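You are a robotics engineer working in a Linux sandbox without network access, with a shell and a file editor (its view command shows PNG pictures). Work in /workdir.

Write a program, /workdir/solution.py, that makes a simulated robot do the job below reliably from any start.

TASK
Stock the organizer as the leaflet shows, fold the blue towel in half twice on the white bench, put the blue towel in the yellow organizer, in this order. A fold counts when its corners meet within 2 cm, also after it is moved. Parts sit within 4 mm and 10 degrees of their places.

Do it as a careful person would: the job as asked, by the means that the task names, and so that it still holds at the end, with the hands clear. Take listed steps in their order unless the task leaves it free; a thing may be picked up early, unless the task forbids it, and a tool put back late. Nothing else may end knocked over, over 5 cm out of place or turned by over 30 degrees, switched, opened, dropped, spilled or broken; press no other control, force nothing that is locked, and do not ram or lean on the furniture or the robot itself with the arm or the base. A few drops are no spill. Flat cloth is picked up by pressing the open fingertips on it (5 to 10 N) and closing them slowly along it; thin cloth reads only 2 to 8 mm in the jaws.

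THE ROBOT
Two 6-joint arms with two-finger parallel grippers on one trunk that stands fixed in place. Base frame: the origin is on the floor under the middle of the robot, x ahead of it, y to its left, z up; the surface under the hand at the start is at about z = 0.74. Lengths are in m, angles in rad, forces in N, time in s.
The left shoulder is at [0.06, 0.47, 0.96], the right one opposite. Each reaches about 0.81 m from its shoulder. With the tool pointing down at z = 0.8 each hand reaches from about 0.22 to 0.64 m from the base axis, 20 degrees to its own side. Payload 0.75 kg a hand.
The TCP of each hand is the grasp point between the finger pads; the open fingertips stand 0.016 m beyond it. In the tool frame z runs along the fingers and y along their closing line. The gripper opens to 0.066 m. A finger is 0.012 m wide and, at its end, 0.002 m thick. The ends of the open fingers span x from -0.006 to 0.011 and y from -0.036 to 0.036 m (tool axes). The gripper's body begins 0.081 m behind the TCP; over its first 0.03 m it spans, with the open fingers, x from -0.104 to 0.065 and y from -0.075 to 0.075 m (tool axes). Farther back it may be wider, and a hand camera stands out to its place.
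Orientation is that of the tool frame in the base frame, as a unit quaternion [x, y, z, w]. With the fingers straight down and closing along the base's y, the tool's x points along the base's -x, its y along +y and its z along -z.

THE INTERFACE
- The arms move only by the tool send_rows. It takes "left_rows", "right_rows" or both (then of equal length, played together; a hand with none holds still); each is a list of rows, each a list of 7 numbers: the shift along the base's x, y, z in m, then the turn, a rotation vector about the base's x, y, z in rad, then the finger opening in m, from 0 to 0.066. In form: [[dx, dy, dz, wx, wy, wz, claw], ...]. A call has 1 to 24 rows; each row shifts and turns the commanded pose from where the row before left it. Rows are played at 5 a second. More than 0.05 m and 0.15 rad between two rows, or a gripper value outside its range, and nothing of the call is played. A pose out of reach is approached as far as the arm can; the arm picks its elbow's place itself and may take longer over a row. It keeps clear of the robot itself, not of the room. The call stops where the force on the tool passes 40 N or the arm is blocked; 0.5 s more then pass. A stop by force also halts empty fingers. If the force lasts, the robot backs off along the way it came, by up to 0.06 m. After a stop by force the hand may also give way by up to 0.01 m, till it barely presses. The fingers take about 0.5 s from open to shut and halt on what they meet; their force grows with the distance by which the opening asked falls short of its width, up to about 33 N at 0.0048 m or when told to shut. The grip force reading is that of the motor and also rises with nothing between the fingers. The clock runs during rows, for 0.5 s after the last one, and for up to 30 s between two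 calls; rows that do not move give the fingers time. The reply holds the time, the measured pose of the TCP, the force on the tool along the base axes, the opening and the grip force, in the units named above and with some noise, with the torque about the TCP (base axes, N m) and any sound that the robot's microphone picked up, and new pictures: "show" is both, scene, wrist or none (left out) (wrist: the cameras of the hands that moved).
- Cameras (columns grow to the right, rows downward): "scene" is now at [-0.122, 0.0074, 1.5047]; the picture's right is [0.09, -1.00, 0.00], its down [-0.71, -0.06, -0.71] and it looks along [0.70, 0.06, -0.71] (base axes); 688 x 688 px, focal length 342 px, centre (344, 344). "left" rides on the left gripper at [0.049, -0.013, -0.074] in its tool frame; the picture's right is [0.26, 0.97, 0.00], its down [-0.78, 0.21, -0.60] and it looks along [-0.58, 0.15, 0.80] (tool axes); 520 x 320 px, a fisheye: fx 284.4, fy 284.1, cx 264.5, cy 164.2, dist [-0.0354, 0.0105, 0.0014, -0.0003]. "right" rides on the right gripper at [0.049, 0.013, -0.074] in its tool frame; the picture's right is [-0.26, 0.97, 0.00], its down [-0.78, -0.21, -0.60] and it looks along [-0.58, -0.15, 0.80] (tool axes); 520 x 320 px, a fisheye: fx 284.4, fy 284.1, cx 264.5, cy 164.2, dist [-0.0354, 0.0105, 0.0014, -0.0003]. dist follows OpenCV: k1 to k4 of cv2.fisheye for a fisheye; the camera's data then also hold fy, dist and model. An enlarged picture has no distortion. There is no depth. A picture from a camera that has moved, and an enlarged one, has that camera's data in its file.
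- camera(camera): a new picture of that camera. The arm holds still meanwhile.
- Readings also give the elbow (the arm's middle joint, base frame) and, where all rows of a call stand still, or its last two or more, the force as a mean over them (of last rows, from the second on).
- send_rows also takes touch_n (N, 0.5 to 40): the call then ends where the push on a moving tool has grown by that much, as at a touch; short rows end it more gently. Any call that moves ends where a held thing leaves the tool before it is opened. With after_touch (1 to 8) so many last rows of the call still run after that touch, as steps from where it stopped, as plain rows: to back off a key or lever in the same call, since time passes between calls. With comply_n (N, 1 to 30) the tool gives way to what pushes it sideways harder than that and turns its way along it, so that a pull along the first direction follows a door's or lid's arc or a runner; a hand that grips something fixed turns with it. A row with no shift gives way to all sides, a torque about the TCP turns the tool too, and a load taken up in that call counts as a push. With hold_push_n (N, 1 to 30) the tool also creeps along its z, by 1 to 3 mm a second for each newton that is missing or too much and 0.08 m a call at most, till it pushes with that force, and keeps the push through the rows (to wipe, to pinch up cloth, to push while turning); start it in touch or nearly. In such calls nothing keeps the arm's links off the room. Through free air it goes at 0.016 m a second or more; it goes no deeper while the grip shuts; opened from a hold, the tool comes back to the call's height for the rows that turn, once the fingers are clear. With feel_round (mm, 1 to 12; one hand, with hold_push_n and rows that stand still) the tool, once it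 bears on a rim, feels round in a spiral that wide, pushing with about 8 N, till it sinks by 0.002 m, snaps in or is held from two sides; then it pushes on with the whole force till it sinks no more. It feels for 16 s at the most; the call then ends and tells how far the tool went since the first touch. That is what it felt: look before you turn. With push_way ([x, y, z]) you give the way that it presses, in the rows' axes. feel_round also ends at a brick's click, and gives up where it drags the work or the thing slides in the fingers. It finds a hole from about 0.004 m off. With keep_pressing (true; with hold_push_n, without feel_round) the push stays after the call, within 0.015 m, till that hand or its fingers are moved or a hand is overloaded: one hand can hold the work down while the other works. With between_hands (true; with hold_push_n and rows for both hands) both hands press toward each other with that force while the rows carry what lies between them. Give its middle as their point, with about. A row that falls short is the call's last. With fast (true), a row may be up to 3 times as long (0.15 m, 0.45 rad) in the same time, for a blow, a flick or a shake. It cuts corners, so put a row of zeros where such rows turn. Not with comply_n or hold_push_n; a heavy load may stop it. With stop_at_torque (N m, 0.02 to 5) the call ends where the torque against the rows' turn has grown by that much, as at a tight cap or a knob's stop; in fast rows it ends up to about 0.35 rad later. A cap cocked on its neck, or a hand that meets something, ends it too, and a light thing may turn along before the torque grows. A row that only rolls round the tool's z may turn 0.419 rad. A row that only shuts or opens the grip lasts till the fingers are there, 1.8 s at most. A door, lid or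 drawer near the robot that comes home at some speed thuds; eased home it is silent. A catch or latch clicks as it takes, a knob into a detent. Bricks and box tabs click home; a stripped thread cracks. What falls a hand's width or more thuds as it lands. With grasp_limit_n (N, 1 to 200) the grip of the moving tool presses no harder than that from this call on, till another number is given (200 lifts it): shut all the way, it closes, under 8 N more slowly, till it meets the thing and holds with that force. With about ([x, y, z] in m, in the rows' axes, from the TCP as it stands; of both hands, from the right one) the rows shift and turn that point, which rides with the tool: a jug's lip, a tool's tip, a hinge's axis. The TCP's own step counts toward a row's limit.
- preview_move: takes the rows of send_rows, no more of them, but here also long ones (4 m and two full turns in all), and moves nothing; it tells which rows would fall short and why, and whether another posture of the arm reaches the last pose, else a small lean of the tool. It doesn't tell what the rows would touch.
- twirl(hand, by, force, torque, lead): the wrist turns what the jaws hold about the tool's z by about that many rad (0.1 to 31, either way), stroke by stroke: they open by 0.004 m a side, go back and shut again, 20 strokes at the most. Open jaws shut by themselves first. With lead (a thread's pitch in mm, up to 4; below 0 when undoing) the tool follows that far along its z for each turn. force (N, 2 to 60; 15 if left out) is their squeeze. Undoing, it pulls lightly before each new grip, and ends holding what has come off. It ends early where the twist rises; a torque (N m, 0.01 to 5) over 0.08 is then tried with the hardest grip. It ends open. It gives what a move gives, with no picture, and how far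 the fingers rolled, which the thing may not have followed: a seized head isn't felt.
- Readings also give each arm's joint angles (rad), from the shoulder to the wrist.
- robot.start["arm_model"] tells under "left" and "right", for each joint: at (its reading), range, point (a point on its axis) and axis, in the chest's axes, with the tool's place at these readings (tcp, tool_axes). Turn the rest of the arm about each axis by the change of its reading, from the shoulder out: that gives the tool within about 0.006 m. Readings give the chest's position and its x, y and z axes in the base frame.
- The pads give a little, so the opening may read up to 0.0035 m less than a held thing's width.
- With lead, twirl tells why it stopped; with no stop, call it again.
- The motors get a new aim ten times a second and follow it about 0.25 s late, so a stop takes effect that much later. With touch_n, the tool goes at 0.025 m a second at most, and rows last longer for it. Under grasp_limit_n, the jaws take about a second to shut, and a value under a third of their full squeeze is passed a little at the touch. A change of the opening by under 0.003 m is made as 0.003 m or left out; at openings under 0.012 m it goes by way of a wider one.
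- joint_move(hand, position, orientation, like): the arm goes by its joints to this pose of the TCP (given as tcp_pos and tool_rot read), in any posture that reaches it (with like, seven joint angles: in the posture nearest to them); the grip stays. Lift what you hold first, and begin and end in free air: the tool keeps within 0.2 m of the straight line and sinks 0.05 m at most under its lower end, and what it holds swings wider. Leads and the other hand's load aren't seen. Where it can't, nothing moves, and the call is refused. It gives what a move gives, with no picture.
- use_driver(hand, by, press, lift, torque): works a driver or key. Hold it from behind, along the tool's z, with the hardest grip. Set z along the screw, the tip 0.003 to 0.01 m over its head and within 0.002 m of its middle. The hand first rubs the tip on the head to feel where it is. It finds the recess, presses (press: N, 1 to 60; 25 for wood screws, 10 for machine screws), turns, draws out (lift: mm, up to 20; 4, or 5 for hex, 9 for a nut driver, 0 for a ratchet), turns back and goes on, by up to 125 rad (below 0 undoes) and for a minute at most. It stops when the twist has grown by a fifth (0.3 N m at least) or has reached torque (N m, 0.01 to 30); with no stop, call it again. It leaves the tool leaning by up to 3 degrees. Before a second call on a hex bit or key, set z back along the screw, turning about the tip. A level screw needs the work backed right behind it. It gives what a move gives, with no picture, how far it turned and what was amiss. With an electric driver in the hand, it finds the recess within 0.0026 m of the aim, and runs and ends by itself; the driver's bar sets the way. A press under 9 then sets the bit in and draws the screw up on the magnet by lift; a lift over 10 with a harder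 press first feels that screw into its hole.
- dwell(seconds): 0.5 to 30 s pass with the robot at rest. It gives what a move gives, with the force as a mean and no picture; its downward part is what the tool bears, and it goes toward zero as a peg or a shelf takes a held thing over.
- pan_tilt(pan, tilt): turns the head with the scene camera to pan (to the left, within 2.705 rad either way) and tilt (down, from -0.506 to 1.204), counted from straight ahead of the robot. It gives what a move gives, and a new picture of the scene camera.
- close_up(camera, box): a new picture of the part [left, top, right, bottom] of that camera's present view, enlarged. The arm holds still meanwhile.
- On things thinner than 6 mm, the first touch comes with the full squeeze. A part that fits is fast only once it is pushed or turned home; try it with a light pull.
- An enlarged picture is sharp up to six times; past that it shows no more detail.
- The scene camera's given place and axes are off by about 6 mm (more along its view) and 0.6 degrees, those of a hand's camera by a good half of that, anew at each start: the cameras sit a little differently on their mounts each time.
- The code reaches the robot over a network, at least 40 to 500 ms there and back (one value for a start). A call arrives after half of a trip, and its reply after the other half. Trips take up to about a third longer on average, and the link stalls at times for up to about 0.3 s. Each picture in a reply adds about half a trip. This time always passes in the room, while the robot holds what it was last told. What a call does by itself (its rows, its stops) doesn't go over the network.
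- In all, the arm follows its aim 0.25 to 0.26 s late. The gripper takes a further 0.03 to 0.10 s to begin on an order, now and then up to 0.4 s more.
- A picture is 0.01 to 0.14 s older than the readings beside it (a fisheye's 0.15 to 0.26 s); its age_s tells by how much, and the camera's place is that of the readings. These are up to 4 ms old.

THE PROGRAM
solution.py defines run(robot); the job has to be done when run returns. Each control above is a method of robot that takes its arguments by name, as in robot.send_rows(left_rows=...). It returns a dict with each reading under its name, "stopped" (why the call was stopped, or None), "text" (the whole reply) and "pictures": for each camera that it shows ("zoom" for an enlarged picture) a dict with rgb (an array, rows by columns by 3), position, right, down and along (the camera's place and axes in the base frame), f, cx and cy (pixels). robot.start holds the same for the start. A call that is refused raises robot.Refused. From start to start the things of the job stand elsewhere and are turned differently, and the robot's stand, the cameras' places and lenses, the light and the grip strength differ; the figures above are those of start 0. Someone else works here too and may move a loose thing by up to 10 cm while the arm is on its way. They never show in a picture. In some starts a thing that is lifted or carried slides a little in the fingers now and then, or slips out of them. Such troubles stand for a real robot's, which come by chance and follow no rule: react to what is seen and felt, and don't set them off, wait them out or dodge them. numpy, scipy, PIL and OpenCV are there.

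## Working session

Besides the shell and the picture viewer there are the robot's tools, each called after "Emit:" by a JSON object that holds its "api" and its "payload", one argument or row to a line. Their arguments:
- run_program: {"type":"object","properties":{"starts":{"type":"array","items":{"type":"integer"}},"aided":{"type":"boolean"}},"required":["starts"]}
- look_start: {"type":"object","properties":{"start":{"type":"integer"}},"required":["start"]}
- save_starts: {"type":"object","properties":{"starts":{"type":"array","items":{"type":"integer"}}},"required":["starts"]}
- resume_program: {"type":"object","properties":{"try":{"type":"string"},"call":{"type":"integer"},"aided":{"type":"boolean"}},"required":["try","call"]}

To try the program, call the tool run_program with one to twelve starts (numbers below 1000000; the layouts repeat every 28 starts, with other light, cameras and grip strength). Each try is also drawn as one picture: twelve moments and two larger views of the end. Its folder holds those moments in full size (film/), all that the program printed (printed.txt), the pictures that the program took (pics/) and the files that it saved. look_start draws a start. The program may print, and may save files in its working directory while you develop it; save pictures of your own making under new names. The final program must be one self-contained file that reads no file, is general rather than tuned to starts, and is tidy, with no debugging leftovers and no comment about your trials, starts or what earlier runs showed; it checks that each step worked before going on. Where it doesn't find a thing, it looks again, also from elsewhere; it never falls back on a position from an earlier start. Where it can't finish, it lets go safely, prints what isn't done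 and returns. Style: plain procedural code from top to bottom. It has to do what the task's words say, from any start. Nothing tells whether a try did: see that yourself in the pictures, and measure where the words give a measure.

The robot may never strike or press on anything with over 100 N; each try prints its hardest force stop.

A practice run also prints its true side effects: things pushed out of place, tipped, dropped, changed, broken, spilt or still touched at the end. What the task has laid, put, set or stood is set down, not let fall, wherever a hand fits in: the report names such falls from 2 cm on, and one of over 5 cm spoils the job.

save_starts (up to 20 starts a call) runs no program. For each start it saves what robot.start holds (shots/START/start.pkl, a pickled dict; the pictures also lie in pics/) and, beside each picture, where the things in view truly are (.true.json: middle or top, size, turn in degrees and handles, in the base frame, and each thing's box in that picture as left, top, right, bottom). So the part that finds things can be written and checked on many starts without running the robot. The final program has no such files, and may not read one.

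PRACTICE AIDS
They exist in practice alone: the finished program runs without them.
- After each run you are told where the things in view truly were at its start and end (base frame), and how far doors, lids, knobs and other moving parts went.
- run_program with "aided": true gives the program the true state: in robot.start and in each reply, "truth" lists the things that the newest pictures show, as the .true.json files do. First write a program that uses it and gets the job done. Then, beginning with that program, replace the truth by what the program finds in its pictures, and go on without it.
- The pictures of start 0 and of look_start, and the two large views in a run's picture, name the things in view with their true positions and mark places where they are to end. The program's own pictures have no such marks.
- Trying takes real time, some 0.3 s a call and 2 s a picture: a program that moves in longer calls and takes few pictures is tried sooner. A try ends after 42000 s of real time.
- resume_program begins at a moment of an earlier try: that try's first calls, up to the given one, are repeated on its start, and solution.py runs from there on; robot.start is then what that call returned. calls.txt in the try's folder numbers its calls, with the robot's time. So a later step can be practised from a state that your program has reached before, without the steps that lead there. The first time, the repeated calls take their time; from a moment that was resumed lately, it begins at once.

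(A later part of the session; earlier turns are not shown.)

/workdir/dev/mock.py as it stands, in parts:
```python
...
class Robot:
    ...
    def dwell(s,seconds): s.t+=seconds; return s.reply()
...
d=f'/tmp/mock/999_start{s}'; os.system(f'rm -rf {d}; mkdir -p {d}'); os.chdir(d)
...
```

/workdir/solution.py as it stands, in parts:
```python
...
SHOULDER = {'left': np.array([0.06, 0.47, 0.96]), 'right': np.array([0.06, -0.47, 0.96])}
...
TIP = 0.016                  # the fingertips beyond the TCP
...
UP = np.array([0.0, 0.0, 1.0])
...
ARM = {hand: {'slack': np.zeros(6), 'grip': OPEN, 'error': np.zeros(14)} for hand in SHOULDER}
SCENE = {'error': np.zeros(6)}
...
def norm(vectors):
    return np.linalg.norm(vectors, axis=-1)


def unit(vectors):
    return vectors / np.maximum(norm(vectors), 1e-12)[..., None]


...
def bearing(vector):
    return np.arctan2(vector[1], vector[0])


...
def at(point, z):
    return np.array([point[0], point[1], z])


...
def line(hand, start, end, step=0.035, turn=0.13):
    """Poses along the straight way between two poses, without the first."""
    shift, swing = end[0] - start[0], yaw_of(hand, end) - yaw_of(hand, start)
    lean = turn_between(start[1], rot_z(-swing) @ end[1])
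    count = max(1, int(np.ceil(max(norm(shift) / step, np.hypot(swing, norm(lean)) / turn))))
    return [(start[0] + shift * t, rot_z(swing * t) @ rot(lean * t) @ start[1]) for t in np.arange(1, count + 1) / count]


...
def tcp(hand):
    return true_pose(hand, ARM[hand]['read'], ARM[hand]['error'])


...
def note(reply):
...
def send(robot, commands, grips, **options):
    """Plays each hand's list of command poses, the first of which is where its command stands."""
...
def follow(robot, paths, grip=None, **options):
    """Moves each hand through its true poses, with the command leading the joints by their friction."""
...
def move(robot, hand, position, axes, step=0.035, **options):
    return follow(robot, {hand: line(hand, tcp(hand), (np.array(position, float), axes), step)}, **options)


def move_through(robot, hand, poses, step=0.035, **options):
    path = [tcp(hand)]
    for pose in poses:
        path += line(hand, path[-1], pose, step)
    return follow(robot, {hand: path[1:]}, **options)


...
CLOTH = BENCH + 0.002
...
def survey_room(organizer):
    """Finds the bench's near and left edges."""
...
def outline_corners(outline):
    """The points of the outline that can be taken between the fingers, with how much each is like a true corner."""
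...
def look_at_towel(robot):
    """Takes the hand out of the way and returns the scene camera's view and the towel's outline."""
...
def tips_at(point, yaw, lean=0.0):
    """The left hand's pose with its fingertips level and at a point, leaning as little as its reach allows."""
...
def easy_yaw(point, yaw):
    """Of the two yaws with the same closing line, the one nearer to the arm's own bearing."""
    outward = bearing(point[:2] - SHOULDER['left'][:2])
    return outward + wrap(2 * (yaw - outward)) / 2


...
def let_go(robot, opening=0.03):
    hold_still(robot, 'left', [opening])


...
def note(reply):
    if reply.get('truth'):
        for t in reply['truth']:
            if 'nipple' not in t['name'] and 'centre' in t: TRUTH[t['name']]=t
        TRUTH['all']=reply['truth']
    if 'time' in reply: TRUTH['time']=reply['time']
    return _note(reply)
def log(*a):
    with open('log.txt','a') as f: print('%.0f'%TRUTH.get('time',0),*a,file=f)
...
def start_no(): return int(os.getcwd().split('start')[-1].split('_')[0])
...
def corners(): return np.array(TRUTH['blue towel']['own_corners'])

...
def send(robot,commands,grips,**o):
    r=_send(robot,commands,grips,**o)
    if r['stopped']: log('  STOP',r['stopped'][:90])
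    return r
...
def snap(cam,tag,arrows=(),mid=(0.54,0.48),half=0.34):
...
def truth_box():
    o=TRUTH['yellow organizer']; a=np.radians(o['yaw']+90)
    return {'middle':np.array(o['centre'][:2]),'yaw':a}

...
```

```bash
cd /workdir; cat dev/p4_towel.py; cat dev/x_dev.py; cat dev/e3.py; cat dev/b.sh; cat dev/mock.py
```

```text
# ---------------------------------------------------------------- seeing the towel

TOWEL = np.array([0.33, 0.295])
CLOTH = BENCH + 0.002
ROOM = {}


def is_blue(rgb):
    colour = cv2.GaussianBlur(rgb.astype(np.float32), (0, 0), 0.7)
    return (colour[..., 2] > 1.25 * colour[..., 0] + 4) & (colour[..., 2] > 1.05 * colour[..., 1])


def organizer_gap(points, organizer):
    local = (points - organizer['middle']) @ rot_z(organizer['yaw'])[:2, :2]
    outside = np.abs(local) - [0.165, 0.128]
    return norm(np.maximum(outside, 0)) + np.minimum(outside.max(-1), 0)


def survey_room(organizer):
    """Finds the bench's near and left edges."""
    grid = level_grid((0.55, 0.55), 0.42, 0.004)
    colour = sample(SCENE['bench'][0], grid).astype(np.float32) + 1
    grey = colour.mean(2)
    pale = (np.ptp(colour, axis=2) < 0.33 * colour.max(2)) & (grey > 20)
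    white = pale & (grey > 0.72 * np.percentile(grey[pale], 70)) | is_blue(colour)
    seen = grey > 1
    rows = white[:, 30:110].sum(1) > 0.5 * seen[:, 30:110].sum(1)
    columns = white[70:150].sum(0) > 0.5 * seen[70:150].sum(0)
    ROOM['near'] = grid[np.flatnonzero(~rows[:90]).max(initial=0) + 1, 0, 0]
    ROOM['left'] = grid[0, 80 + np.flatnonzero(~columns[80:]).min(initial=len(columns) - 81), 1]
    ROOM['organizer'] = organizer
    ROOM['right'] = organizer['middle'][1] + np.abs(rot_z(organizer['yaw'])[1, :2]) @ [0.165, 0.128]


def room_at(points):
    """How far points are inside the free part of the bench."""
    x, y = points[..., 0], points[..., 1]
    leaflet = np.maximum(y - ROOM['right'] - 0.05, 0.62 - x)
    return np.min([x - ROOM['near'], ROOM['left'] - y, organizer_gap(points, ROOM['organizer']), leaflet], axis=0)


def towel_outline(camera):
    """The outline of the towel on the bench, counterclockwise in steps of 2 mm."""
    grid = level_grid((0.55, 0.42), 0.48, 0.001, CLOTH)
    blue = cv2.morphologyEx(is_blue(sample(camera, grid)).astype(np.uint8), cv2.MORPH_CLOSE, np.ones((3, 3)))
    contours = cv2.findContours(blue, cv2.RETR_EXTERNAL, cv2.CHAIN_APPROX_NONE)[0]
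    contour = max(contours, key=cv2.contourArea, default=None)
    if contour is None or cv2.contourArea(contour) < 4000:
        return None
    points = grid[contour[:, 0, 1], contour[:, 0, 0], :2]
    points = (np.roll(points, 1, 0) + points + np.roll(points, -1, 0)) / 3
    if area_of(points) < 0:
        points = points[::-1]
    along = np.r_[0, np.cumsum(norm(np.diff(points, axis=0)))]
    return np.column_stack([np.interp(np.arange(0, along[-1], 0.002), along, points[:, k]) for k in (0, 1)])


def cross(a, b):
    return a[..., 0] * b[..., 1] - a[..., 1] * b[..., 0]


def area_of(outline):
    return cross(outline, np.roll(outline, -1, 0)).sum() / 2


def centre_of(outline):
    ahead = np.roll(outline, -1, 0)
    return cross(outline, ahead) @ (outline + ahead) / (6 * area_of(outline))


def outline_corners(outline):
    """The points of the outline that can be taken between the fingers, with how much each is like a true corner."""
    ahead, behind = np.roll(outline, -14, 0) - outline, np.roll(outline, 14, 0) - outline
    angles = np.arctan2(cross(ahead, behind), (ahead * behind).sum(1)) % (2 * np.pi)
    found = []
    for index in np.argsort(angles):
        if angles[index] > 2.45:
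            break
        if any(norm(outline[index] - other['point']) < 0.04 for other in found):
            continue
        straight = []
        for way in (1, -1):
            side = outline[(index + way * np.arange(2, 160)) % len(outline)]
            lengths = [n for n in range(8, 158, 6) if np.abs(cross(side[:n] - side[0], unit(side[n] - side[0]))).max() < 0.004]
            straight.append(0.002 * max(lengths, default=4))
        square = np.exp(-((angles[index] - np.pi / 2) / 0.6) ** 2)
        found.append({'point': outline[index], 'inward': unit(unit(ahead[index]) + unit(behind[index])),
                      'angle': angles[index], 'straight': straight,
                      'quality': square * (0.4 + 0.3 * sum(min(length / 0.15, 1) for length in straight))})
    return found


def look_at_towel(robot):
    """Takes the hand out of the way and returns the scene camera's view and the towel's outline."""
    position, axes = tcp('left')
    move_through(robot, 'left', [(at(position, max(position[2], 0.86)), axes), parked('left')], 0.048)
    middle = at(ROOM.get('towel', (0.52, 0.4)), CLOTH)
    for half in (0.25, 0.36, 0.5):
        camera = scene_zoom(robot, middle, half)
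        outline = towel_outline(camera)
        if outline is not None:
            middle = at(centre_of(outline), CLOTH)
            pixels = project(camera, np.column_stack([outline, np.full(len(outline), CLOTH)]))
            if pixels.min() > 4 and (pixels.max(0) < np.subtract(camera['rgb'].shape[1::-1], 5)).all():
                ROOM['towel'] = middle[:2]
                return camera, outline
    raise GiveUp('the towel is not to be seen')


# ---------------------------------------------------------------- handling cloth

def tips_at(point, yaw, lean=0.0):
    """The left hand's pose with its fingertips level and at a point, leaning as little as its reach allows."""
    outward = np.sign(heading(yaw) @ (point - SHOULDER['left'])[:2])
    for tilt in lean + outward * np.arange(0, 0.72, 0.03):
        axes = tool(yaw, tilt)
        position = point - axes @ [0.0025 + 0.006 * np.clip(tilt / 0.1, -1, 1), 0, TIP]
        if reaches('left', position - 0.008 * UP, axes):
            return position, axes
    return None


def within_reach(points, yaws):
    """A quick form of tips_at for many points."""
    out = points - SHOULDER['left'][:2]
    along = np.abs(out[..., 0] * np.cos(yaws) + out[..., 1] * np.sin(yaws))
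    across = np.sqrt(np.maximum(norm(out) ** 2 - along ** 2, 0))
    return (np.hypot(np.maximum(along - 0.125, 0), across) < REACH - 0.015) & (norm(out) > 0.2)


def easy_yaw(point, yaw):
    """Of the two yaws with the same closing line, the one nearer to the arm's own bearing."""
    outward = bearing(point[:2] - SHOULDER['left'][:2])
    return outward + wrap(2 * (yaw - outward)) / 2


def pinch(robot, point, yaw, opening=OPEN, force=7):
    """Presses the open fingertips down round a point and closes them. Tells whether they hold cloth."""
    creep = 0.004 * unit(point - SHOULDER['left'][:2])
    pose = tips_at(at(point - creep, CLOTH), yaw)
    if pose is None:
        return False
    position, axes = pose
    move_through(robot, 'left', [(at(position, 0.84), axes)], 0.048, grip=opening)
    near = (position + 0.008 * UP, axes)
    follow(robot, {'left': line('left', tcp('left'), near, 0.03) + line('left', near, (position - 0.004 * UP, axes), 0.006)})
    hold_still(robot, 'left', [opening] * 3 + list(np.linspace(opening, 0, 6)[1:]) + [0], hold_push_n=force)
    ARM['left']['slack'][1] = 1
    move(robot, 'left', position + 0.012 * UP, axes, 0.008)
    return ARM['left']['width'] > 0.0008


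def let_go(robot, opening=0.03):
    hold_still(robot, 'left', [opening])


def trail(hitch, body, way, lengths):
    """A flat thing is dragged by a point, its middle lying at body from there. Returns its turn and its travel."""
    arm = 1.2 * norm(body)
    before = wrap(bearing(-body) - way)
    after = 2 * np.arctan(np.tan(before / 2) * np.exp(-lengths / arm))
    travel = lengths + arm * np.log(np.cos(before / 2) ** 2 / np.cos(after / 2) ** 2)
    return after - before, travel


def possible_drags(hull, centre, corner):
    """For each drag by this corner that the room allows: its end, the towel's turn and the towel's travel."""
    point, lengths, drags = corner['point'], np.arange(0.04, 0.42, 0.03), []
    grasp = point + 0.024 * corner['inward']
    yaw = easy_yaw(grasp, bearing(corner['inward']))
    if not within_reach(grasp, yaw) or organizer_gap(grasp, ROOM['organizer']) < 0.05 or room_at(grasp) < 0.015:
        return drags
    least = min(room_at(hull).min() - 0.01, 0.0)
    for way in bearing(point - centre) + np.radians(np.arange(-90, 91, 15)):
        turns, travels = trail(grasp, centre - grasp, way, lengths)
        ends = grasp + lengths[:, None] * heading(way)
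        c, s = np.cos(turns)[:, None], np.sin(turns)[:, None]
        x, y = (hull - grasp).T
        hulls = ends[:, None] + np.stack([c * x - s * y, s * x + c * y], -1)
        fine = (room_at(hulls).min(1) > least - 0.02) & (room_at(ends) > 0.035) & within_reach(ends, yaw + turns)
        fine &= organizer_gap(ends, ROOM['organizer']) > 0.075
        for k in range(np.argmin(np.r_[fine, False])):
            drags.append({'grasp': grasp, 'yaw': yaw, 'end': ends[k], 'turn': turns[k], 'travel': travels[k], 'way': way,
                          'hull': hulls[k], 'body': centre - grasp})
    return drags


def carried(drag, points):
    return drag['end'] + (points - drag['grasp']) @ rot_z(drag['turn'])[:2, :2].T


def plan_drag(outline, history):
    """The drag that pulls out the most cloth, also counting the best one that it leaves room for."""
    hull = cv2.convexHull(outline.astype(np.float32))[:, 0]
    hull = cv2.approxPolyDP(hull, 0.006, True)[:, 0].astype(float)
    centre, corners = centre_of(outline), outline_corners(outline)
    for corner in corners:
        out = unit(corner['point'] - centre)
        corner['short'] = max(norm(TOWEL) - np.ptp(hull @ out), 0)
        stale = sum(weight * max(out @ way, 0) ** 4 for way, weight in history)
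        corner['worth'] = corner['quality'] / (1 + 3 * stale)

    def gain(corner, drag):
        return corner['worth'] * min(drag['travel'], 1.6 * corner['short'] + 0.02, 0.28) * (1 - 0.25 * abs(drag['turn']))

    best = (0, None)
    for corner in corners:
        drags = sorted(possible_drags(hull, centre, corner), key=lambda drag: -gain(corner, drag))
        for drag in drags[:12] + drags[12::6]:
            later = [0]
            for other in corners:
                if other is not corner and other['worth'] > 0.3 * max(c['worth'] for c in corners):
                    moved = dict(other, point=carried(drag, other['point']), inward=rot_z(drag['turn'])[:2, :2] @ other['inward'])
                    later += [gain(other, d) for d in possible_drags(drag['hull'], carried(drag, centre), moved)]
            score = gain(corner, drag) + 0.6 * max(later) + 0.1 * min(room_at(drag['hull']).min(), 0)
            if score > best[0]:
                best = (score, drag)
    return best[1]


def drag_towel(robot, drag):
    if not pinch(robot, drag['grasp'], drag['yaw']):
        let_go(robot)
        return False
    length, path = norm(drag['end'] - drag['grasp']), []
    for gone in np.linspace(0, length, int(length / 0.025) + 2)[1:]:
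        turn = trail(drag['grasp'], drag['body'], drag['way'], gone)[0]
        height = CLOTH + min(0.012, 0.004 + 0.2 * (length - gone))
        path.append(tips_at(at(drag['grasp'] + gone * heading(drag['way']), height), drag['yaw'] + turn))
    follow(robot, {'left': [pose for pose in path if pose is not None]})
    let_go(robot)
    ROOM['towel'] = carried(drag, drag['grasp'] + drag['body'])
    return True

import pickle, os, time, json
LOG=[]; TRUTH={}
_note=note
def note(reply):
    if reply.get('truth'):
        for t in reply['truth']:
            if 'nipple' not in t['name'] and 'centre' in t: TRUTH[t['name']]=t
        TRUTH['all']=reply['truth']
    if 'time' in reply: TRUTH['time']=reply['time']
    return _note(reply)
def log(*a):
    with open('log.txt','a') as f: print('%.0f'%TRUTH.get('time',0),*a,file=f)
np.set_printoptions(precision=4,suppress=True,linewidth=200)
def start_no(): return int(os.getcwd().split('start')[-1].split('_')[0])
def cached_calibrate(robot):
    note(robot.start); fn='/workdir/cache/cal%d.pkl'%start_no()
    if os.path.exists(fn):
        follow(robot, {hand: line(hand, tcp(hand), parked(hand), 0.045) for hand in ARM})
        pic = note(robot.pan_tilt(pan=0.08, tilt=0.85))['pictures']['scene']
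        A,S,V=pickle.load(open(fn,'rb')); SCENE.update(S); SCENE['picture']=pic
        for h in ARM: ARM[h]['error']=A[h]['error']; ARM[h]['fingers']=A[h]['fingers']
        return V
    t0=time.time(); V=calibrate(robot); log('cal',time.time()-t0,[len(V[h]) for h in V],SCENE['error'],[ARM[h]['error'] for h in ARM])
    pickle.dump((ARM,SCENE,V),open(fn,'wb')); pickle.dump(TRUTH,open(fn.replace('cal','truth'),'wb'))
    follow(robot, {hand: line(hand, tcp(hand), (tcp(hand)[0]+[0,0,0.1],tool(0)), 0.045) for hand in ARM})
    follow(robot, {hand: line(hand, tcp(hand), parked(hand), 0.045) for hand in ARM})
    return V
def corners(): return np.array(TRUTH['blue towel']['own_corners'])

_send=send
def send(robot,commands,grips,**o):
    r=_send(robot,commands,grips,**o)
    if r['stopped']: log('  STOP',r['stopped'][:90])
    return r
SHOT=[0]
def snap(cam,tag,arrows=(),mid=(0.54,0.48),half=0.34):
    g=level_grid(mid,half,0.001,0.743); im=sample(cam,g)[::-1,::-1,::-1].copy()
    px=lambda q:(int((mid[1]+half-q[1])*1e3),int((mid[0]+half-q[0])*1e3))
    for k,p in enumerate(corners()):
        u=px(on_level(cam['pos'],unit(p-cam['pos']),0.743))
        cv2.circle(im,u,3,(0,0,255),1); cv2.putText(im,'%d:%d'%(k,round((p[2]-0.74)*1e3)),(u[0]+5,u[1]),0,0.7,(0,0,255),2)
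    for a,b in arrows: cv2.arrowedLine(im,px(a),px(b),(0,160,0),2,tipLength=0.08)
    cv2.putText(im,'s%d.%d %s %.2f'%(start_no(),SHOT[0],tag,TRUTH['blue towel']['lies_open']),(5,36),0,1.2,(0,100,0),3)
    cv2.imwrite('top%02d.png'%SHOT[0],im); pickle.dump((cam,TRUTH['blue towel']),open('top%02d.pkl'%SHOT[0],'wb')); SHOT[0]+=1
    log('TOP',SHOT[0]-1,tag,TRUTH['blue towel']['lies_open'],corners().ravel())
def truth_box():
    o=TRUTH['yellow organizer']; a=np.radians(o['yaw']+90)
    return {'middle':np.array(o['centre'][:2]),'yaw':a}

def flap_corner(outline):
    C=corners()
    for k in np.argsort(-C[:,2]):
        depth=cv2.pointPolygonTest(outline.astype(np.float32),tuple(map(float,C[k,:2])),True)
        near=min(norm(C[k,:2]-c['point']) for c in outline_corners(outline))
        if C[k,2]>0.7415 and near>0.025: return k
def fold_by_edge(robot,a,b,op,inset,height):
    way=unit(b-a); yaw=easy_yaw((a+b)/2,bearing(way)+np.pi/2); g=a+inset*way
    ok=pinch(robot,g,yaw,op); log(' foldpinch',ok,ARM['left']['width']); hand_view(robot,'left')
    if not ok: let_go(robot); return False
    e=b-inset*way; L=norm(e-g); path=[]
    for t in np.linspace(0,1,int(L/0.02)+4)[1:]:
        path.append(tips_at(at(g+way*L*(1-np.cos(np.pi*t))/2,CLOTH+0.012+height*np.sin(np.pi*t)),yaw))
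    path=[p for p in path if p is not None]; n=len(path)
    follow(robot,{'left':path[:n//2]},show='scene'); follow(robot,{'left':path[n//2:]},show='wrist'); let_go(robot); return True
def run(robot):
    cached_calibrate(robot); s=start_no(); survey_room(truth_box()); log('room',ROOM); history=[]
    for it in range(10):
        cam,outline=look_at_towel(robot); A=area_of(outline); t0=time.time()
        (c,size,ang)=cv2.minAreaRect(outline.astype(np.float32)); log('area',A,size)
        if TRUTH['blue towel']['lies_open']>0.95 and A>0.96*size[0]*size[1]: break
        d=plan_drag(outline,history); log('plan',time.time()-t0,None if d is None else (d['travel'],d['turn']))
        snap(cam,'drag',[] if d is None else [(d['grasp'],d['end'])])
        if d is None: return
        ok=drag_towel(robot,d); log(' drag',ok,ARM['left']['width'])
        M=rot_z(d['turn'] if ok else 0)[:2,:2]
        history=[(M@w,0.55*k) for w,k in history]+[(M@unit(-d['body']),1.0)]
    else:
        cam,outline=look_at_towel(robot); snap(cam,'end'); return
    for n in (0,1):
        box=cv2.boxPoints(cv2.minAreaRect(outline.astype(np.float32))).astype(float); mids=(box+np.roll(box,-1,0))/2
        opts=[(mids[i],mids[(i+2)%4]) for i in range(4) if all(tips_at(at(p,CLOTH),easy_yaw(p,bearing(mids[i]-mids[(i+2)%4])+np.pi/2)) is not None for p in (mids[i],mids[(i+2)%4]))]
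        if n==1: opts=[o for o in opts if norm(o[0]-o[1])>0.24]
        if not opts: snap(cam,'nofold'); return
        a,b=opts[0]; snap(cam,'fold',[(a,b)])
        op,inset,height=[(0.066,0.018,0.07),(0.05,0.012,0.045),(0.066,0.018,0.12)][s%3]
        for t in range(2):
            if fold_by_edge(robot,a,b,op,inset,height): break
        cam,outline=look_at_towel(robot)
    snap(cam,'end')
#!/bin/bash
# b.sh expfile : build solution.py from the parts + dev helpers + experiment
cd /workdir; cat dev/p[0-8]_*.py dev/x_dev.py dev/$1 > solution.py
# mock.py start : dry-runs solution.py with a kinematic robot and stored pictures (catches python errors / row limits)
import sys,os,pickle,json,runpy,copy,glob,numpy as np,cv2
from scipy.spatial.transform import Rotation as Rot
s=int(sys.argv[1]); S=pickle.load(open(f'/workdir/shots/{s}/start.pkl','rb'))
S['truth']=json.load(open(f'/workdir/shots/{s}/pics/000_scene.true.json'))['things']+[{'name':'yellow organizer','top':[0.5,0,0.744],'yaw':-90}]
class Refused(Exception): pass
class Robot:
    Refused=Refused
    def __init__(s):
        s.start=S; s.t=0; s.n=0; s.pics=0
        s.P={h:[np.array(S[h+'_tcp_pos']),Rot.from_quat(S[h+'_tool_rot']),0.066] for h in('left','right')}
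    def reply(s,show=()):
        s.n+=1
        if s.n>3000: raise SystemExit('too many calls')
        r={k:v for k,v in S.items() if k!='pictures'}; r.update(time=s.t,stopped=None,text='',pictures={})
        for h,(p,R,g) in s.P.items(): r.update({h+'_tcp_pos':list(p),h+'_tool_rot':list(R.as_quat()),h+'_grip_width':max(g,float(os.environ.get('W',0.002)))})
        for c in show:
            P=dict(S['pictures'][c]); s.pics+=1
            if c!='scene':
                M=s.P[c][1]*Rot.from_quat(S[c+'_tool_rot']).inv()
                P['position']=s.P[c][0]+M.apply(np.array(P['position'])-S[c+'_tcp_pos'])
                for k in('right','down','along'): P[k]=M.apply(np.array(P[k]))
            r['pictures'][c]=P
        return r
    def send_rows(s,left_rows=None,right_rows=None,show=None,fast=False,**kw):
        bad=set(kw)-{'touch_n','hold_push_n','feel_round','grasp_limit_n','comply_n','push_way','after_touch','about','keep_pressing'}; assert not bad,bad
        json.dumps([left_rows,right_rows,kw]); hs=[]
        for h,rows in(('left',left_rows),('right',right_rows)):
            if rows is None: continue
            assert 1<=len(rows)<=24; hs.append(h); k=3 if fast else 1
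            for r in rows:
                assert np.linalg.norm(r[:3])<=0.05*k and np.linalg.norm(r[3:6])<=0.15*k and 0<=r[6]<=0.066,r
                s.P[h]=[s.P[h][0]+r[:3],Rot.from_rotvec(r[3:6])*s.P[h][1],r[6]]
            n=len(rows)
        s.t+=0.2*n+0.8
        return s.reply({None:[],'none':[],'wrist':hs,'scene':['scene'],'both':hs+['scene']}[show])
    def pan_tilt(s,pan,tilt): return s.reply(['scene'])
    def camera(s,camera): return s.reply([camera])
    def dwell(s,seconds): s.t+=seconds; return s.reply()
    def close_up(s,camera,box):
        P=s.reply([camera])['pictures'][camera]; l,t,r,b=box; assert r>l>=0 and b>t>=0,box
        N=688 if camera=='scene' else 520; k=N/max(r-l,b-t)
        P['rgb']=cv2.resize(P['rgb'][t:b,l:r],None,fx=k,fy=k,interpolation=cv2.INTER_CUBIC); P.update(f=P['f']*k,cx=(P['cx']-l)*k,cy=(P['cy']-t)*k); P.pop('dist',None); P.pop('fy',None)
        return {'pictures':{'zoom':P},'stopped':None,'text':'','truth':S['truth']}
d=f'/tmp/mock/999_start{s}'; os.system(f'rm -rf {d}; mkdir -p {d}'); os.chdir(d)
R=Robot(); runpy.run_path('/workdir/solution.py')['run'](R); print('mock ok: calls',R.n,'sim s',round(R.t),'pics',R.pics)
```

View /workdir/start0/pics/000_scene.png

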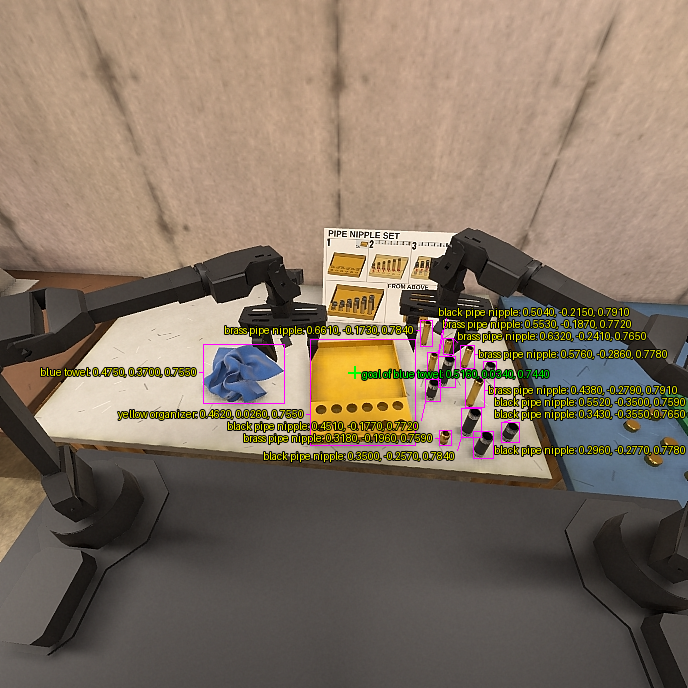

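```bash
cd /workdir; cat dev/tops.py dev/crop.py; python3 - <<'E'
import json
for s in range(28):
    T=json.load(open(f'shots/{s}/pics/000_scene.true.json'))['things']
    t=[x for x in T if x['name']=='blue towel'][0]
    if s==0: print(t)
    print(s,t.get('lies_open'),[round(v,2) for v in t['centre']], t.get('size'))
E
```

```text
import sys,glob,cv2,numpy as np
# tops.py run size [maxcols] [pattern]
run,size=sys.argv[1],int(sys.argv[2]); mc=int(sys.argv[3]) if len(sys.argv)>3 else 99; pat=sys.argv[4] if len(sys.argv)>4 else 'top*.png'
rows=[]
for d in sorted(glob.glob(f'runs/{run}*')):
    ims=[cv2.resize(cv2.imread(f),(size,size),interpolation=cv2.INTER_AREA) for f in sorted(glob.glob(d+'/'+pat))]
    rows+=[ims[i:i+mc] for i in range(0,len(ims),mc)]
n=max(map(len,rows))
cv2.imwrite('view/a.png',np.vstack([np.hstack(r+[r[0]*0]*(n-len(r))) for r in rows]))
import sys,pickle
exec(open('/workdir/dev/p1_core.py').read())
# crop.py run size cols s.k s.k ... : towel-centred crops
run,size,cols=sys.argv[1],int(sys.argv[2]),int(sys.argv[3]); ims=[]
for a in sys.argv[4:]:
    s,k=a.split('.'); cam,t=pickle.load(open(f'runs/{run}_start{s}/top{int(k):02d}.pkl','rb')); C=np.array(t['own_corners']); mid=t['centre']; half=0.23; pt=2*half/size
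    im=sample(cam,level_grid(mid,half,pt,0.743))[:size,:size][::-1,::-1,::-1].copy()
    for j,p in enumerate(C):
        q=on_level(cam['pos'],unit(p-cam['pos']),0.743); u=(int((mid[1]+half-q[1])/pt),int((mid[0]+half-q[0])/pt))
        cv2.circle(im,u,2,(0,0,255),1); cv2.putText(im,'%d:%d'%(j,round((p[2]-0.74)*1e3)),(u[0]+4,u[1]),0,0.4,(0,0,255),1)
    cv2.putText(im,a+' %.2f'%t['lies_open'],(4,16),0,0.55,(0,100,0),2); ims.append(im)
while len(ims)%cols: ims.append(ims[0]*0)
cv2.imwrite('view/a.png',np.vstack([np.hstack(ims[i:i+cols]) for i in range(0,len(ims),cols)]))
{'name': 'blue towel', 'centre': [0.475, 0.37, 0.755], 'corners': [[0.405, 0.427, 0.752], [0.422, 0.272, 0.741], [0.533, 0.271, 0.741], [0.585, 0.468, 0.741]], 'top_z': 0.798, 'own_corners': [[0.439, 0.372, 0.741], [0.402, 0.289, 0.764], [0.508, 0.244, 0.741], [0.585, 0.468, 0.741]], 'lies_open': 0.36, 'box': [203, 344, 284, 403]}
0 0.36 [0.47, 0.37, 0.76] None
1 0.29 [0.5, 0.28, 0.76] None
2 0.37 [0.53, 0.18, 0.76] None
3 0.27 [0.44, 0.37, 0.76] None
4 0.3 [0.55, 0.25, 0.76] None
5 0.29 [0.5, 0.45, 0.76] None
6 0.31 [0.6, 0.36, 0.76] None
7 0.28 [0.54, 0.41, 0.76] None
8 0.34 [0.55, 0.38, 0.76] None
9 0.3 [0.63, 0.34, 0.76] None
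10 0.37 [0.47, 0.38, 0.75] None
11 0.28 [0.58, 0.36, 0.76] None
12 0.27 [0.5, 0.29, 0.76] None
13 0.31 [0.62, 0.35, 0.76] None
14 0.32 [0.46, 0.35, 0.76] None
15 0.34 [0.49, 0.26, 0.76] None
16 0.29 [0.5, 0.29, 0.76] None
17 0.31 [0.52, 0.36, 0.76] None
18 0.27 [0.49, 0.26, 0.76] None
19 0.36 [0.46, 0.38, 0.75] None
20 0.29 [0.53, 0.32, 0.76] None
21 0.19 [0.54, 0.4, 0.77] None
22 0.38 [0.5, 0.26, 0.76] None
23 0.29 [0.5, 0.17, 0.76] None
24 0.35 [0.41, 0.24, 0.76] None
25 0.34 [0.58, 0.32, 0.76] None
26 0.32 [0.51, 0.28, 0.76] None
27 0.37 [0.5, 0.36, 0.76] None
```

```bash
cd /workdir; python3 dev/crop.py 013 400 4 6.7 6.8 6.9 6.10 0.10 1.10 2.10 3.10; ls runs/013_start6 runs/013_start6/pics | head -70; tail -30 runs/013_start6/log.txt
```

```text
runs/013_start6:
calls.txt
film
film.png
log.txt
pics
printed.txt
solution.py
top00.pkl
top00.png
top01.pkl
top01.png
top02.pkl
top02.png
top03.pkl
top03.png
top04.pkl
top04.png
top05.pkl
top05.png
top06.pkl
top06.png
top07.pkl
top07.png
top08.pkl
top08.png
top09.pkl
top09.png

runs/013_start6/pics:
000_left.json
000_left.png
000_right.json
000_right.png
000_scene.json
000_scene.png
002_scene.json
002_scene.png
004_zoom.json
004_zoom.png
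016_zoom.json
016_zoom.png
028_zoom.json
028_zoom.png
029_zoom.json
029_zoom.png
040_zoom.json
040_zoom.png
051_zoom.json
051_zoom.png
062_zoom.json
062_zoom.png
073_zoom.json
073_zoom.png
082_zoom.json
082_zoom.png
092_zoom.json
092_zoom.png
099_left.json
099_left.png
100_scene.json
100_scene.png
101_left.json
101_left.png
104_zoom.json
104_zoom.png
30 TOP 1 drag 0.35 [0.43  0.639 0.741 0.392 0.564 0.76  0.474 0.488 0.741 0.589 0.675 0.741]
52  drag True 0.0302
56 area 0.053661097194959984 (0.2939329743385315, 0.2814854681491852)
56 plan 0.5551166534423828 (np.float64(0.14987881156940527), np.float64(0.9365444646069273))
56 TOP 2 drag 0.57 [0.447 0.586 0.741 0.346 0.43  0.741 0.447 0.239 0.75  0.644 0.455 0.741]
78  drag True 0.0298
82 area 0.08821472877461914 (0.3360653221607208, 0.288252055644989)
82 plan 0.36330103874206543 (np.float64(0.038724213607687526), np.float64(0.04359026867334648))
82 TOP 3 drag 0.89 [0.461 0.631 0.741 0.391 0.412 0.741 0.727 0.418 0.744 0.709 0.696 0.75 ]
94  drag True 0.03
98 area 0.08621214394911461 (0.32520103454589844, 0.29079169034957886)
98 plan 0.493424654006958 (np.float64(0.10658934761736585), np.float64(-0.330865705574472))
98 TOP 4 drag 0.9 [0.436 0.618 0.741 0.38  0.382 0.741 0.699 0.394 0.744 0.683 0.687 0.741]
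118  drag True 0.0304
122 area 0.08529739557449949 (0.2850014865398407, 0.3389827609062195)
122 plan 0.47161078453063965 (np.float64(0.10760214018452888), np.float64(0.43157418927644137))
122 TOP 5 drag 0.88 [0.483 0.588 0.741 0.386 0.353 0.741 0.694 0.257 0.756 0.765 0.528 0.741]
144  drag True 0.03
147 area 0.08456551607591421 (0.2918858230113983, 0.32832807302474976)
147 plan 0.2575669288635254 (np.float64(0.06999863541883844), np.float64(0.002066041532486478))
147 TOP 6 drag 0.87 [0.372 0.683 0.756 0.354 0.397 0.741 0.683 0.391 0.742 0.646 0.683 0.741]
167  drag True 0.03
171 area 0.09269153576778971 (0.3371691405773163, 0.2988753318786621)
171 plan 0.15869450569152832 (np.float64(0.039999543987548764), np.float64(0.0008214087169839896))
171 TOP 7 drag 0.95 [0.394 0.727 0.753 0.404 0.433 0.741 0.74  0.469 0.744 0.7   0.746 0.751]
189  drag True 0.0302
192 area 0.09397334658166039 (0.3335365951061249, 0.29302993416786194)
192 TOP 8 fold 0.98 [0.361 0.688 0.755 0.394 0.405 0.741 0.721 0.447 0.744 0.68  0.737 0.741]
207  foldpinch True 0.0023
217 TOP 9 nofold 0.44 [0.363 0.675 0.754 0.508 0.572 0.749 0.622 0.59  0.749 0.682 0.719 0.741]Traceback (most recent call last):
  File "/workdir/dev/crop.py", line 6, in <module>
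    s,k=a.split('.'); cam,t=pickle.load(open(f'runs/{run}_start{s}/top{int(k):02d}.pkl','rb')); C=np.array(t['own_corners']); mid=t['centre']; half=0.23; pt=2*half/size
                                        ~~~~^^^^^^^^^^^^^^^^^^^^^^^^^^^^^^^^^^^^^^^^^^^^^^^^^
FileNotFoundError: [Errno 2] No such file or directory: 'runs/013_start6/top10.pkl'
```

View /workdir/view/a.png

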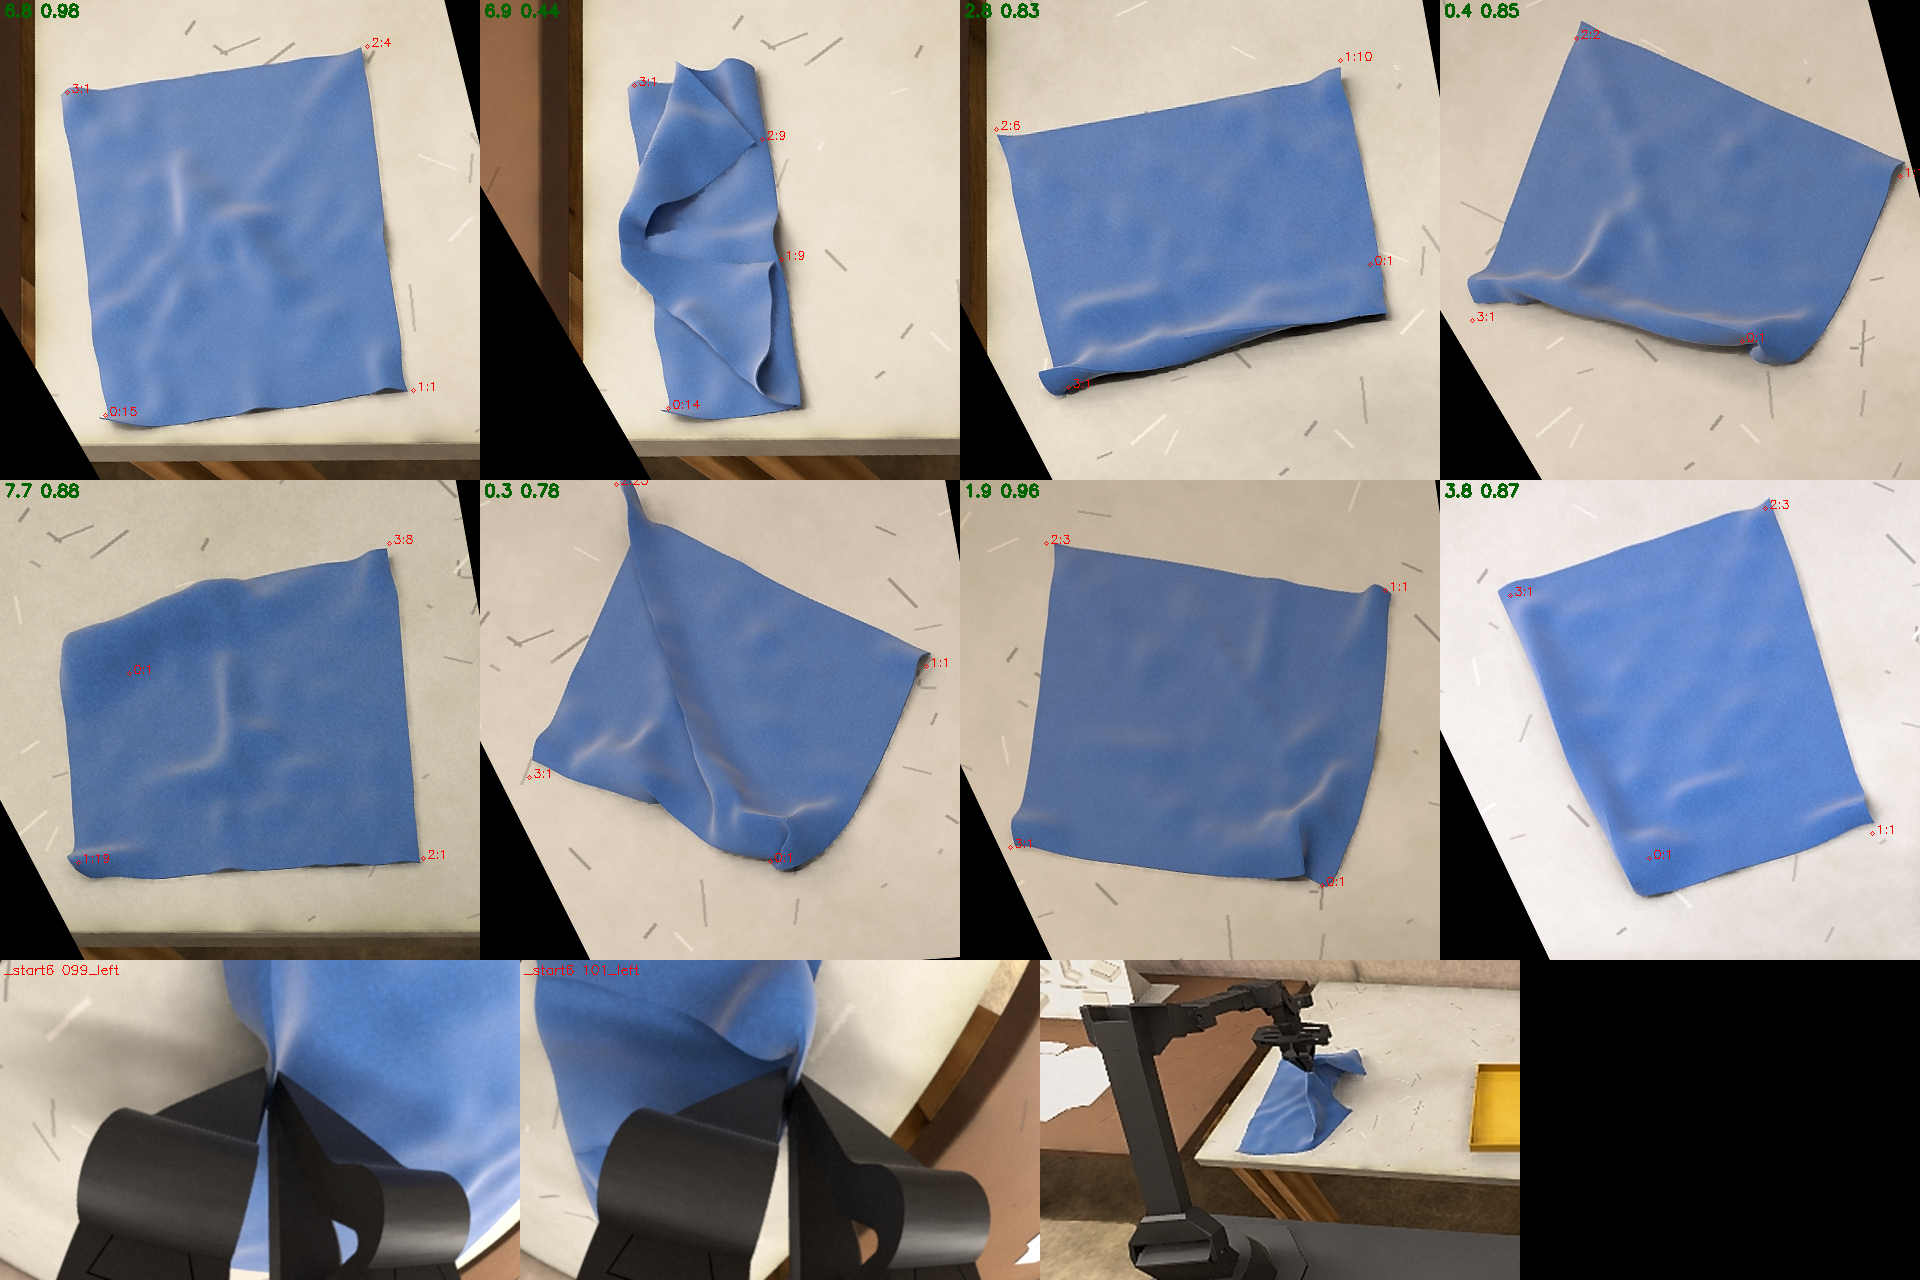

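```bash
cd /workdir; which gcc cc g++ clang tcc; sed -n 88,96p runs/013_start6/calls.txt | cut -c1-160; for s in 7 2 3 0; do echo $s; grep -n "close_up" runs/013_start$s/calls.txt | cut -c1-40 | tr '\n' ';'; grep TOP runs/013_start$s/log.txt | cut -c1-24| tr '\n' ';'; echo; done; python3 - <<'E'
import pickle
for s in (0,1,2,3,4,6,7,8):
    A,S,V=pickle.load(open(f'cache/cal{s}.pkl','rb')); print(s,S['error'][:3].round(4))
E
```

```text
7
4:4 5.9 s close_up;12:12 30.8 s close_up;20:20 56.1 s close_up;21:21 56.5 s close_up;29:29 81.2 s close_up;37:37 103.2 s close_up;45:45 125.3 s close_up;53:53 148.3 s close_up;61:61 170.7 s close_up;69:69 192.0 s close_up;77:77 212.7 s close_up;85:85 235.4 s close_up;6 TOP 0 drag 0.28 [0.508;31 TOP 1 drag 0.41 [0.44;56 TOP 2 drag 0.68 [0.57;81 TOP 3 drag 0.69 [0.57;103 TOP 4 drag 0.66 [0.5;125 TOP 5 drag 0.82 [0.4;148 TOP 6 drag 0.86 [0.5;171 TOP 7 drag 0.88 [0.5;192 TOP 8 drag 0.86 [0.4;212 TOP 9 drag 0.79 [0.5;235 TOP 10 end 0.86 [0.6;
2
4:4 6.6 s close_up;5:5 7.0 s close_up;13:13 26.5 s close_up;21:21 51.4 s close_up;29:29 76.0 s close_up;37:37 92.8 s close_up;45:45 110.2 s close_up;53:53 129.5 s close_up;61:61 152.0 s close_up;69:69 173.9 s close_up;77:77 197.2 s close_up;85:85 221.4 s close_up;6 TOP 0 drag 0.37 [0.49 ;17   STOP stopped in row;26 TOP 1 drag 0.67 [0.52;51 TOP 2 drag 0.59 [0.34;76 TOP 3 drag 0.72 [0.49;85   STOP stopped in row;93 TOP 4 drag 0.82 [0.45;110 TOP 5 drag 0.77 [0.3;129 TOP 6 drag 0.85 [0.5;152 TOP 7 drag 0.81 [0.5;174 TOP 8 drag 0.83 [0.4;197 TOP 9 drag 0.76 [0.4;221 TOP 10 end 0.82 [0.5;
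3
4:4 6.0 s close_up;12:12 37.1 s close_up;19:19 50.0 s close_up;27:27 64.7 s close_up;35:35 88.0 s close_up;43:43 114.3 s close_up;51:51 130.0 s close_up;59:59 151.1 s close_up;67:67 170.6 s close_up;75:75 192.1 s close_up;83:83 212.6 s close_up;6 TOP 0 drag 0.27 [0.412;37 TOP 1 drag 0.67 [0.42;44   STOP stopped in row;50 TOP 2 drag 0.67 [0.42;58   STOP stopped in row;65 TOP 3 drag 0.72 [0.35;88 TOP 4 drag 0.79 [0.41;114 TOP 5 drag 0.84 [0.4;130 TOP 6 drag 0.76 [0.3;151 TOP 7 drag 0.78 [0.4;170 TOP 8 drag 0.87 [0.3;192 TOP 9 drag 0.84 [0.4;212 TOP 10 end 0.75 [0.3;
0
4:4 6.5 s close_up;12:12 27.7 s close_up;20:20 51.0 s close_up;28:28 73.2 s close_up;36:36 90.8 s close_up;44:44 108.8 s close_up;52:52 131.6 s close_up;60:60 156.2 s close_up;68:68 179.5 s close_up;76:76 202.1 s close_up;84:84 219.4 s close_up;6 TOP 0 drag 0.36 [0.439;28 TOP 1 drag 0.67 [0.50;51 TOP 2 drag 0.72 [0.33;73 TOP 3 drag 0.78 [0.42;90 TOP 4 drag 0.85 [0.44;108 TOP 5 drag 0.81 [0.3;131 TOP 6 drag 0.78 [0.4;156 TOP 7 drag 0.82 [0.4;179 TOP 8 drag 0.81 [0.4;202 TOP 9 drag 0.77 [0.3;210   STOP stopped in ro;219 TOP 10 end 0.77 [0.4;
0 [-0.0012 -0.0001  0.0013]
1 [ 0.003   0.0022 -0.0092]
2 [-0.0109 -0.0044 -0.0057]
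3 [ 0.0146  0.0017 -0.004 ]
4 [-0.0067  0.0023 -0.0012]
6 [0.0002 0.0038 0.0108]
7 [-0.0078  0.0085  0.0112]
8 [ 0.0016  0.0029 -0.0001]which: no gcc in (/usr/local/sbin:/usr/local/bin:/usr/sbin:/usr/bin:/sbin:/bin)
which: no cc in (/usr/local/sbin:/usr/local/bin:/usr/sbin:/usr/bin:/sbin:/bin)
which: no g++ in (/usr/local/sbin:/usr/local/bin:/usr/sbin:/usr/bin:/sbin:/bin)
which: no clang in (/usr/local/sbin:/usr/local/bin:/usr/sbin:/usr/bin:/sbin:/bin)
which: no tcc in (/usr/local/sbin:/usr/local/bin:/usr/sbin:/usr/bin:/sbin:/bin)
```

```bash
cd /workdir; tail -22 runs/013_start6/calls.txt | cut -c1-160; cat runs/013_start6/printed.txt | tail -5
```

```text
58 165.6 s send_rows
59 167.1 s send_rows
60 170.9 s send_rows
61 171.2 s close_up
62 174.3 s send_rows
63 176.3 s send_rows
64 184.6 s send_rows
65 186.3 s send_rows
66 187.5 s send_rows
67 188.8 s send_rows
68 191.8 s send_rows
69 192.1 s close_up
70 195.6 s send_rows
71 197.6 s send_rows
72 205.6 s send_rows
73 207.3 s send_rows
74 207.7 s camera
75 210.2 s send_rows
76 212.8 s send_rows
77 214.2 s send_rows
78 217.2 s send_rows
79 217.6 s close_up
```

```bash
cd /workdir; cat > dev/x_fold.py <<'E'

def edge_pinch(robot, hem, inward, bite, opening, pin, force=7):
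    yaw = easy_yaw(hem, bearing(inward) + np.pi / 2)
    first = hem + (bite - opening / 2) * inward
    creep = 0.004 * unit(first - SHOULDER['left'][:2])
    pose = tips_at(at(first - creep, CLOTH), yaw)
    if pose is None: return None
    position, axes = pose
    move_through(robot, 'left', [(at(position, 0.83), axes)], 0.048, grip=opening)
    near = (position + 0.008 * UP, axes)
    follow(robot, {'left': line('left', tcp('left'), near, 0.03) + line('left', near, (position - 0.004 * UP, axes), 0.006)})
    r = ARM['left']['read']; shift = at(pin * opening / 2 * inward, 0); ts = np.r_[0, 0, 0, 0, np.linspace(0, 1, 7)[1:], 1]
    send(robot, {'left': [(r[0] + t * shift, r[1]) for t in ts]}, {'left': list(opening * (1 - ts[1:]))}, hold_push_n=force)
    p, a = tcp('left'); tip = p + a @ [0.0025, 0, TIP]
    ARM['left']['slack'][1] = 1
    move(robot, 'left', at(p, position[2] + 0.012), axes, 0.008, grip=0, show='wrist')
    log('  edge pinch', ARM['left']['width'], 'tip-hem', tip[:2] - hem, 'z', tip[2])
    return yaw if ARM['left']['width'] > 0.0008 else None
def tips():
    p, a = tcp('left'); return p + a @ [0.0025, 0, TIP]
def arc(robot, end, yaw0, yaw1, height, low=0.012, show=None):
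    g = tips()[:2]; L = norm(end - g); path = []
    for t in np.linspace(0, 1, int(L / 0.02) + 4)[1:]:
        path.append(tips_at(at(g + (end - g) * (1 - np.cos(np.pi * t)) / 2, CLOTH + low + height * np.sin(np.pi * t)), yaw0 + t * (yaw1 - yaw0)))
    path = [p for p in path if p is not None]; n = len(path)
    if show:
        follow(robot, {'left': path[:n // 2]}, show=show); follow(robot, {'left': path[n // 2:]}, show=show)
    else: follow(robot, {'left': path})
    log('  arc end', tips(), 'want', end, ARM['left']['width'])
def seen_corners(cam):
    """truth corners, shifted into my frame by the camera's own error"""
    return corners()[:, :2]
def variant():
    q = json.load(open('/workdir/dev/queue.json')); v = q.pop(0)
    if '/tmp/mock' not in os.getcwd(): json.dump(q, open('/workdir/dev/queue.json', 'w'))
    log('VARIANT', v); return v
def resumed(robot):
    note(robot.start); A, S, V = pickle.load(open('/workdir/cache/cal%d.pkl' % start_no(), 'rb')); SCENE.update(S)
    for h in ARM: ARM[h]['error'] = A[h]['error']; ARM[h]['fingers'] = A[h]['fingers']
    TRUTH.update({k: v for k, v in pickle.load(open('/workdir/cache/truth%d.pkl' % start_no(), 'rb')).items() if k not in TRUTH})
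    note(robot.dwell(seconds=0.5)); survey_room(truth_box())
def nearest_corner(outline, p):
    return min(outline_corners(outline), key=lambda c: norm(c['point'] - p[:2]))
E
cat > dev/b.sh <<'E'
#!/bin/bash
# b.sh expfile : build solution.py from the parts + dev helpers + experiment
cd /workdir; cat dev/p[0-8]_*.py dev/x_*.py dev/$1 > solution.py
E
cat > dev/e4.py <<'E'

def run(robot):
    resumed(robot); v = variant()
    cam, outline = look_at_towel(robot); snap(cam, 'flat')
    P = [nearest_corner(outline, c)['point'] for c in corners()]; log('P', np.array(P).ravel())
    A, B, C, D = P[1], P[2], P[3], P[0]
    along = unit(B - A); inward = np.array([-along[1], along[0]]); inward *= np.sign(inward @ (D - A))
    yaw = edge_pinch(robot, A + v['off'] * along, inward, v['bite'], v['open'], v['pin'])
    if yaw is None: let_go(robot); return
    arc(robot, D + v['off'] * along - v['bite'] * inward, yaw, yaw, v['h'], show='both'); let_go(robot, 0.04)
    cam, outline = look_at_towel(robot); snap(cam, 'one')
E
echo '[{"off":0.015,"bite":0.028,"open":0.045,"pin":0.7,"h":0.07}]' > dev/queue.json; dev/b.sh e4.py; python3 dev/mock.py 6
```

```text
mock ok: calls 12 sim s 24 pics 7
```

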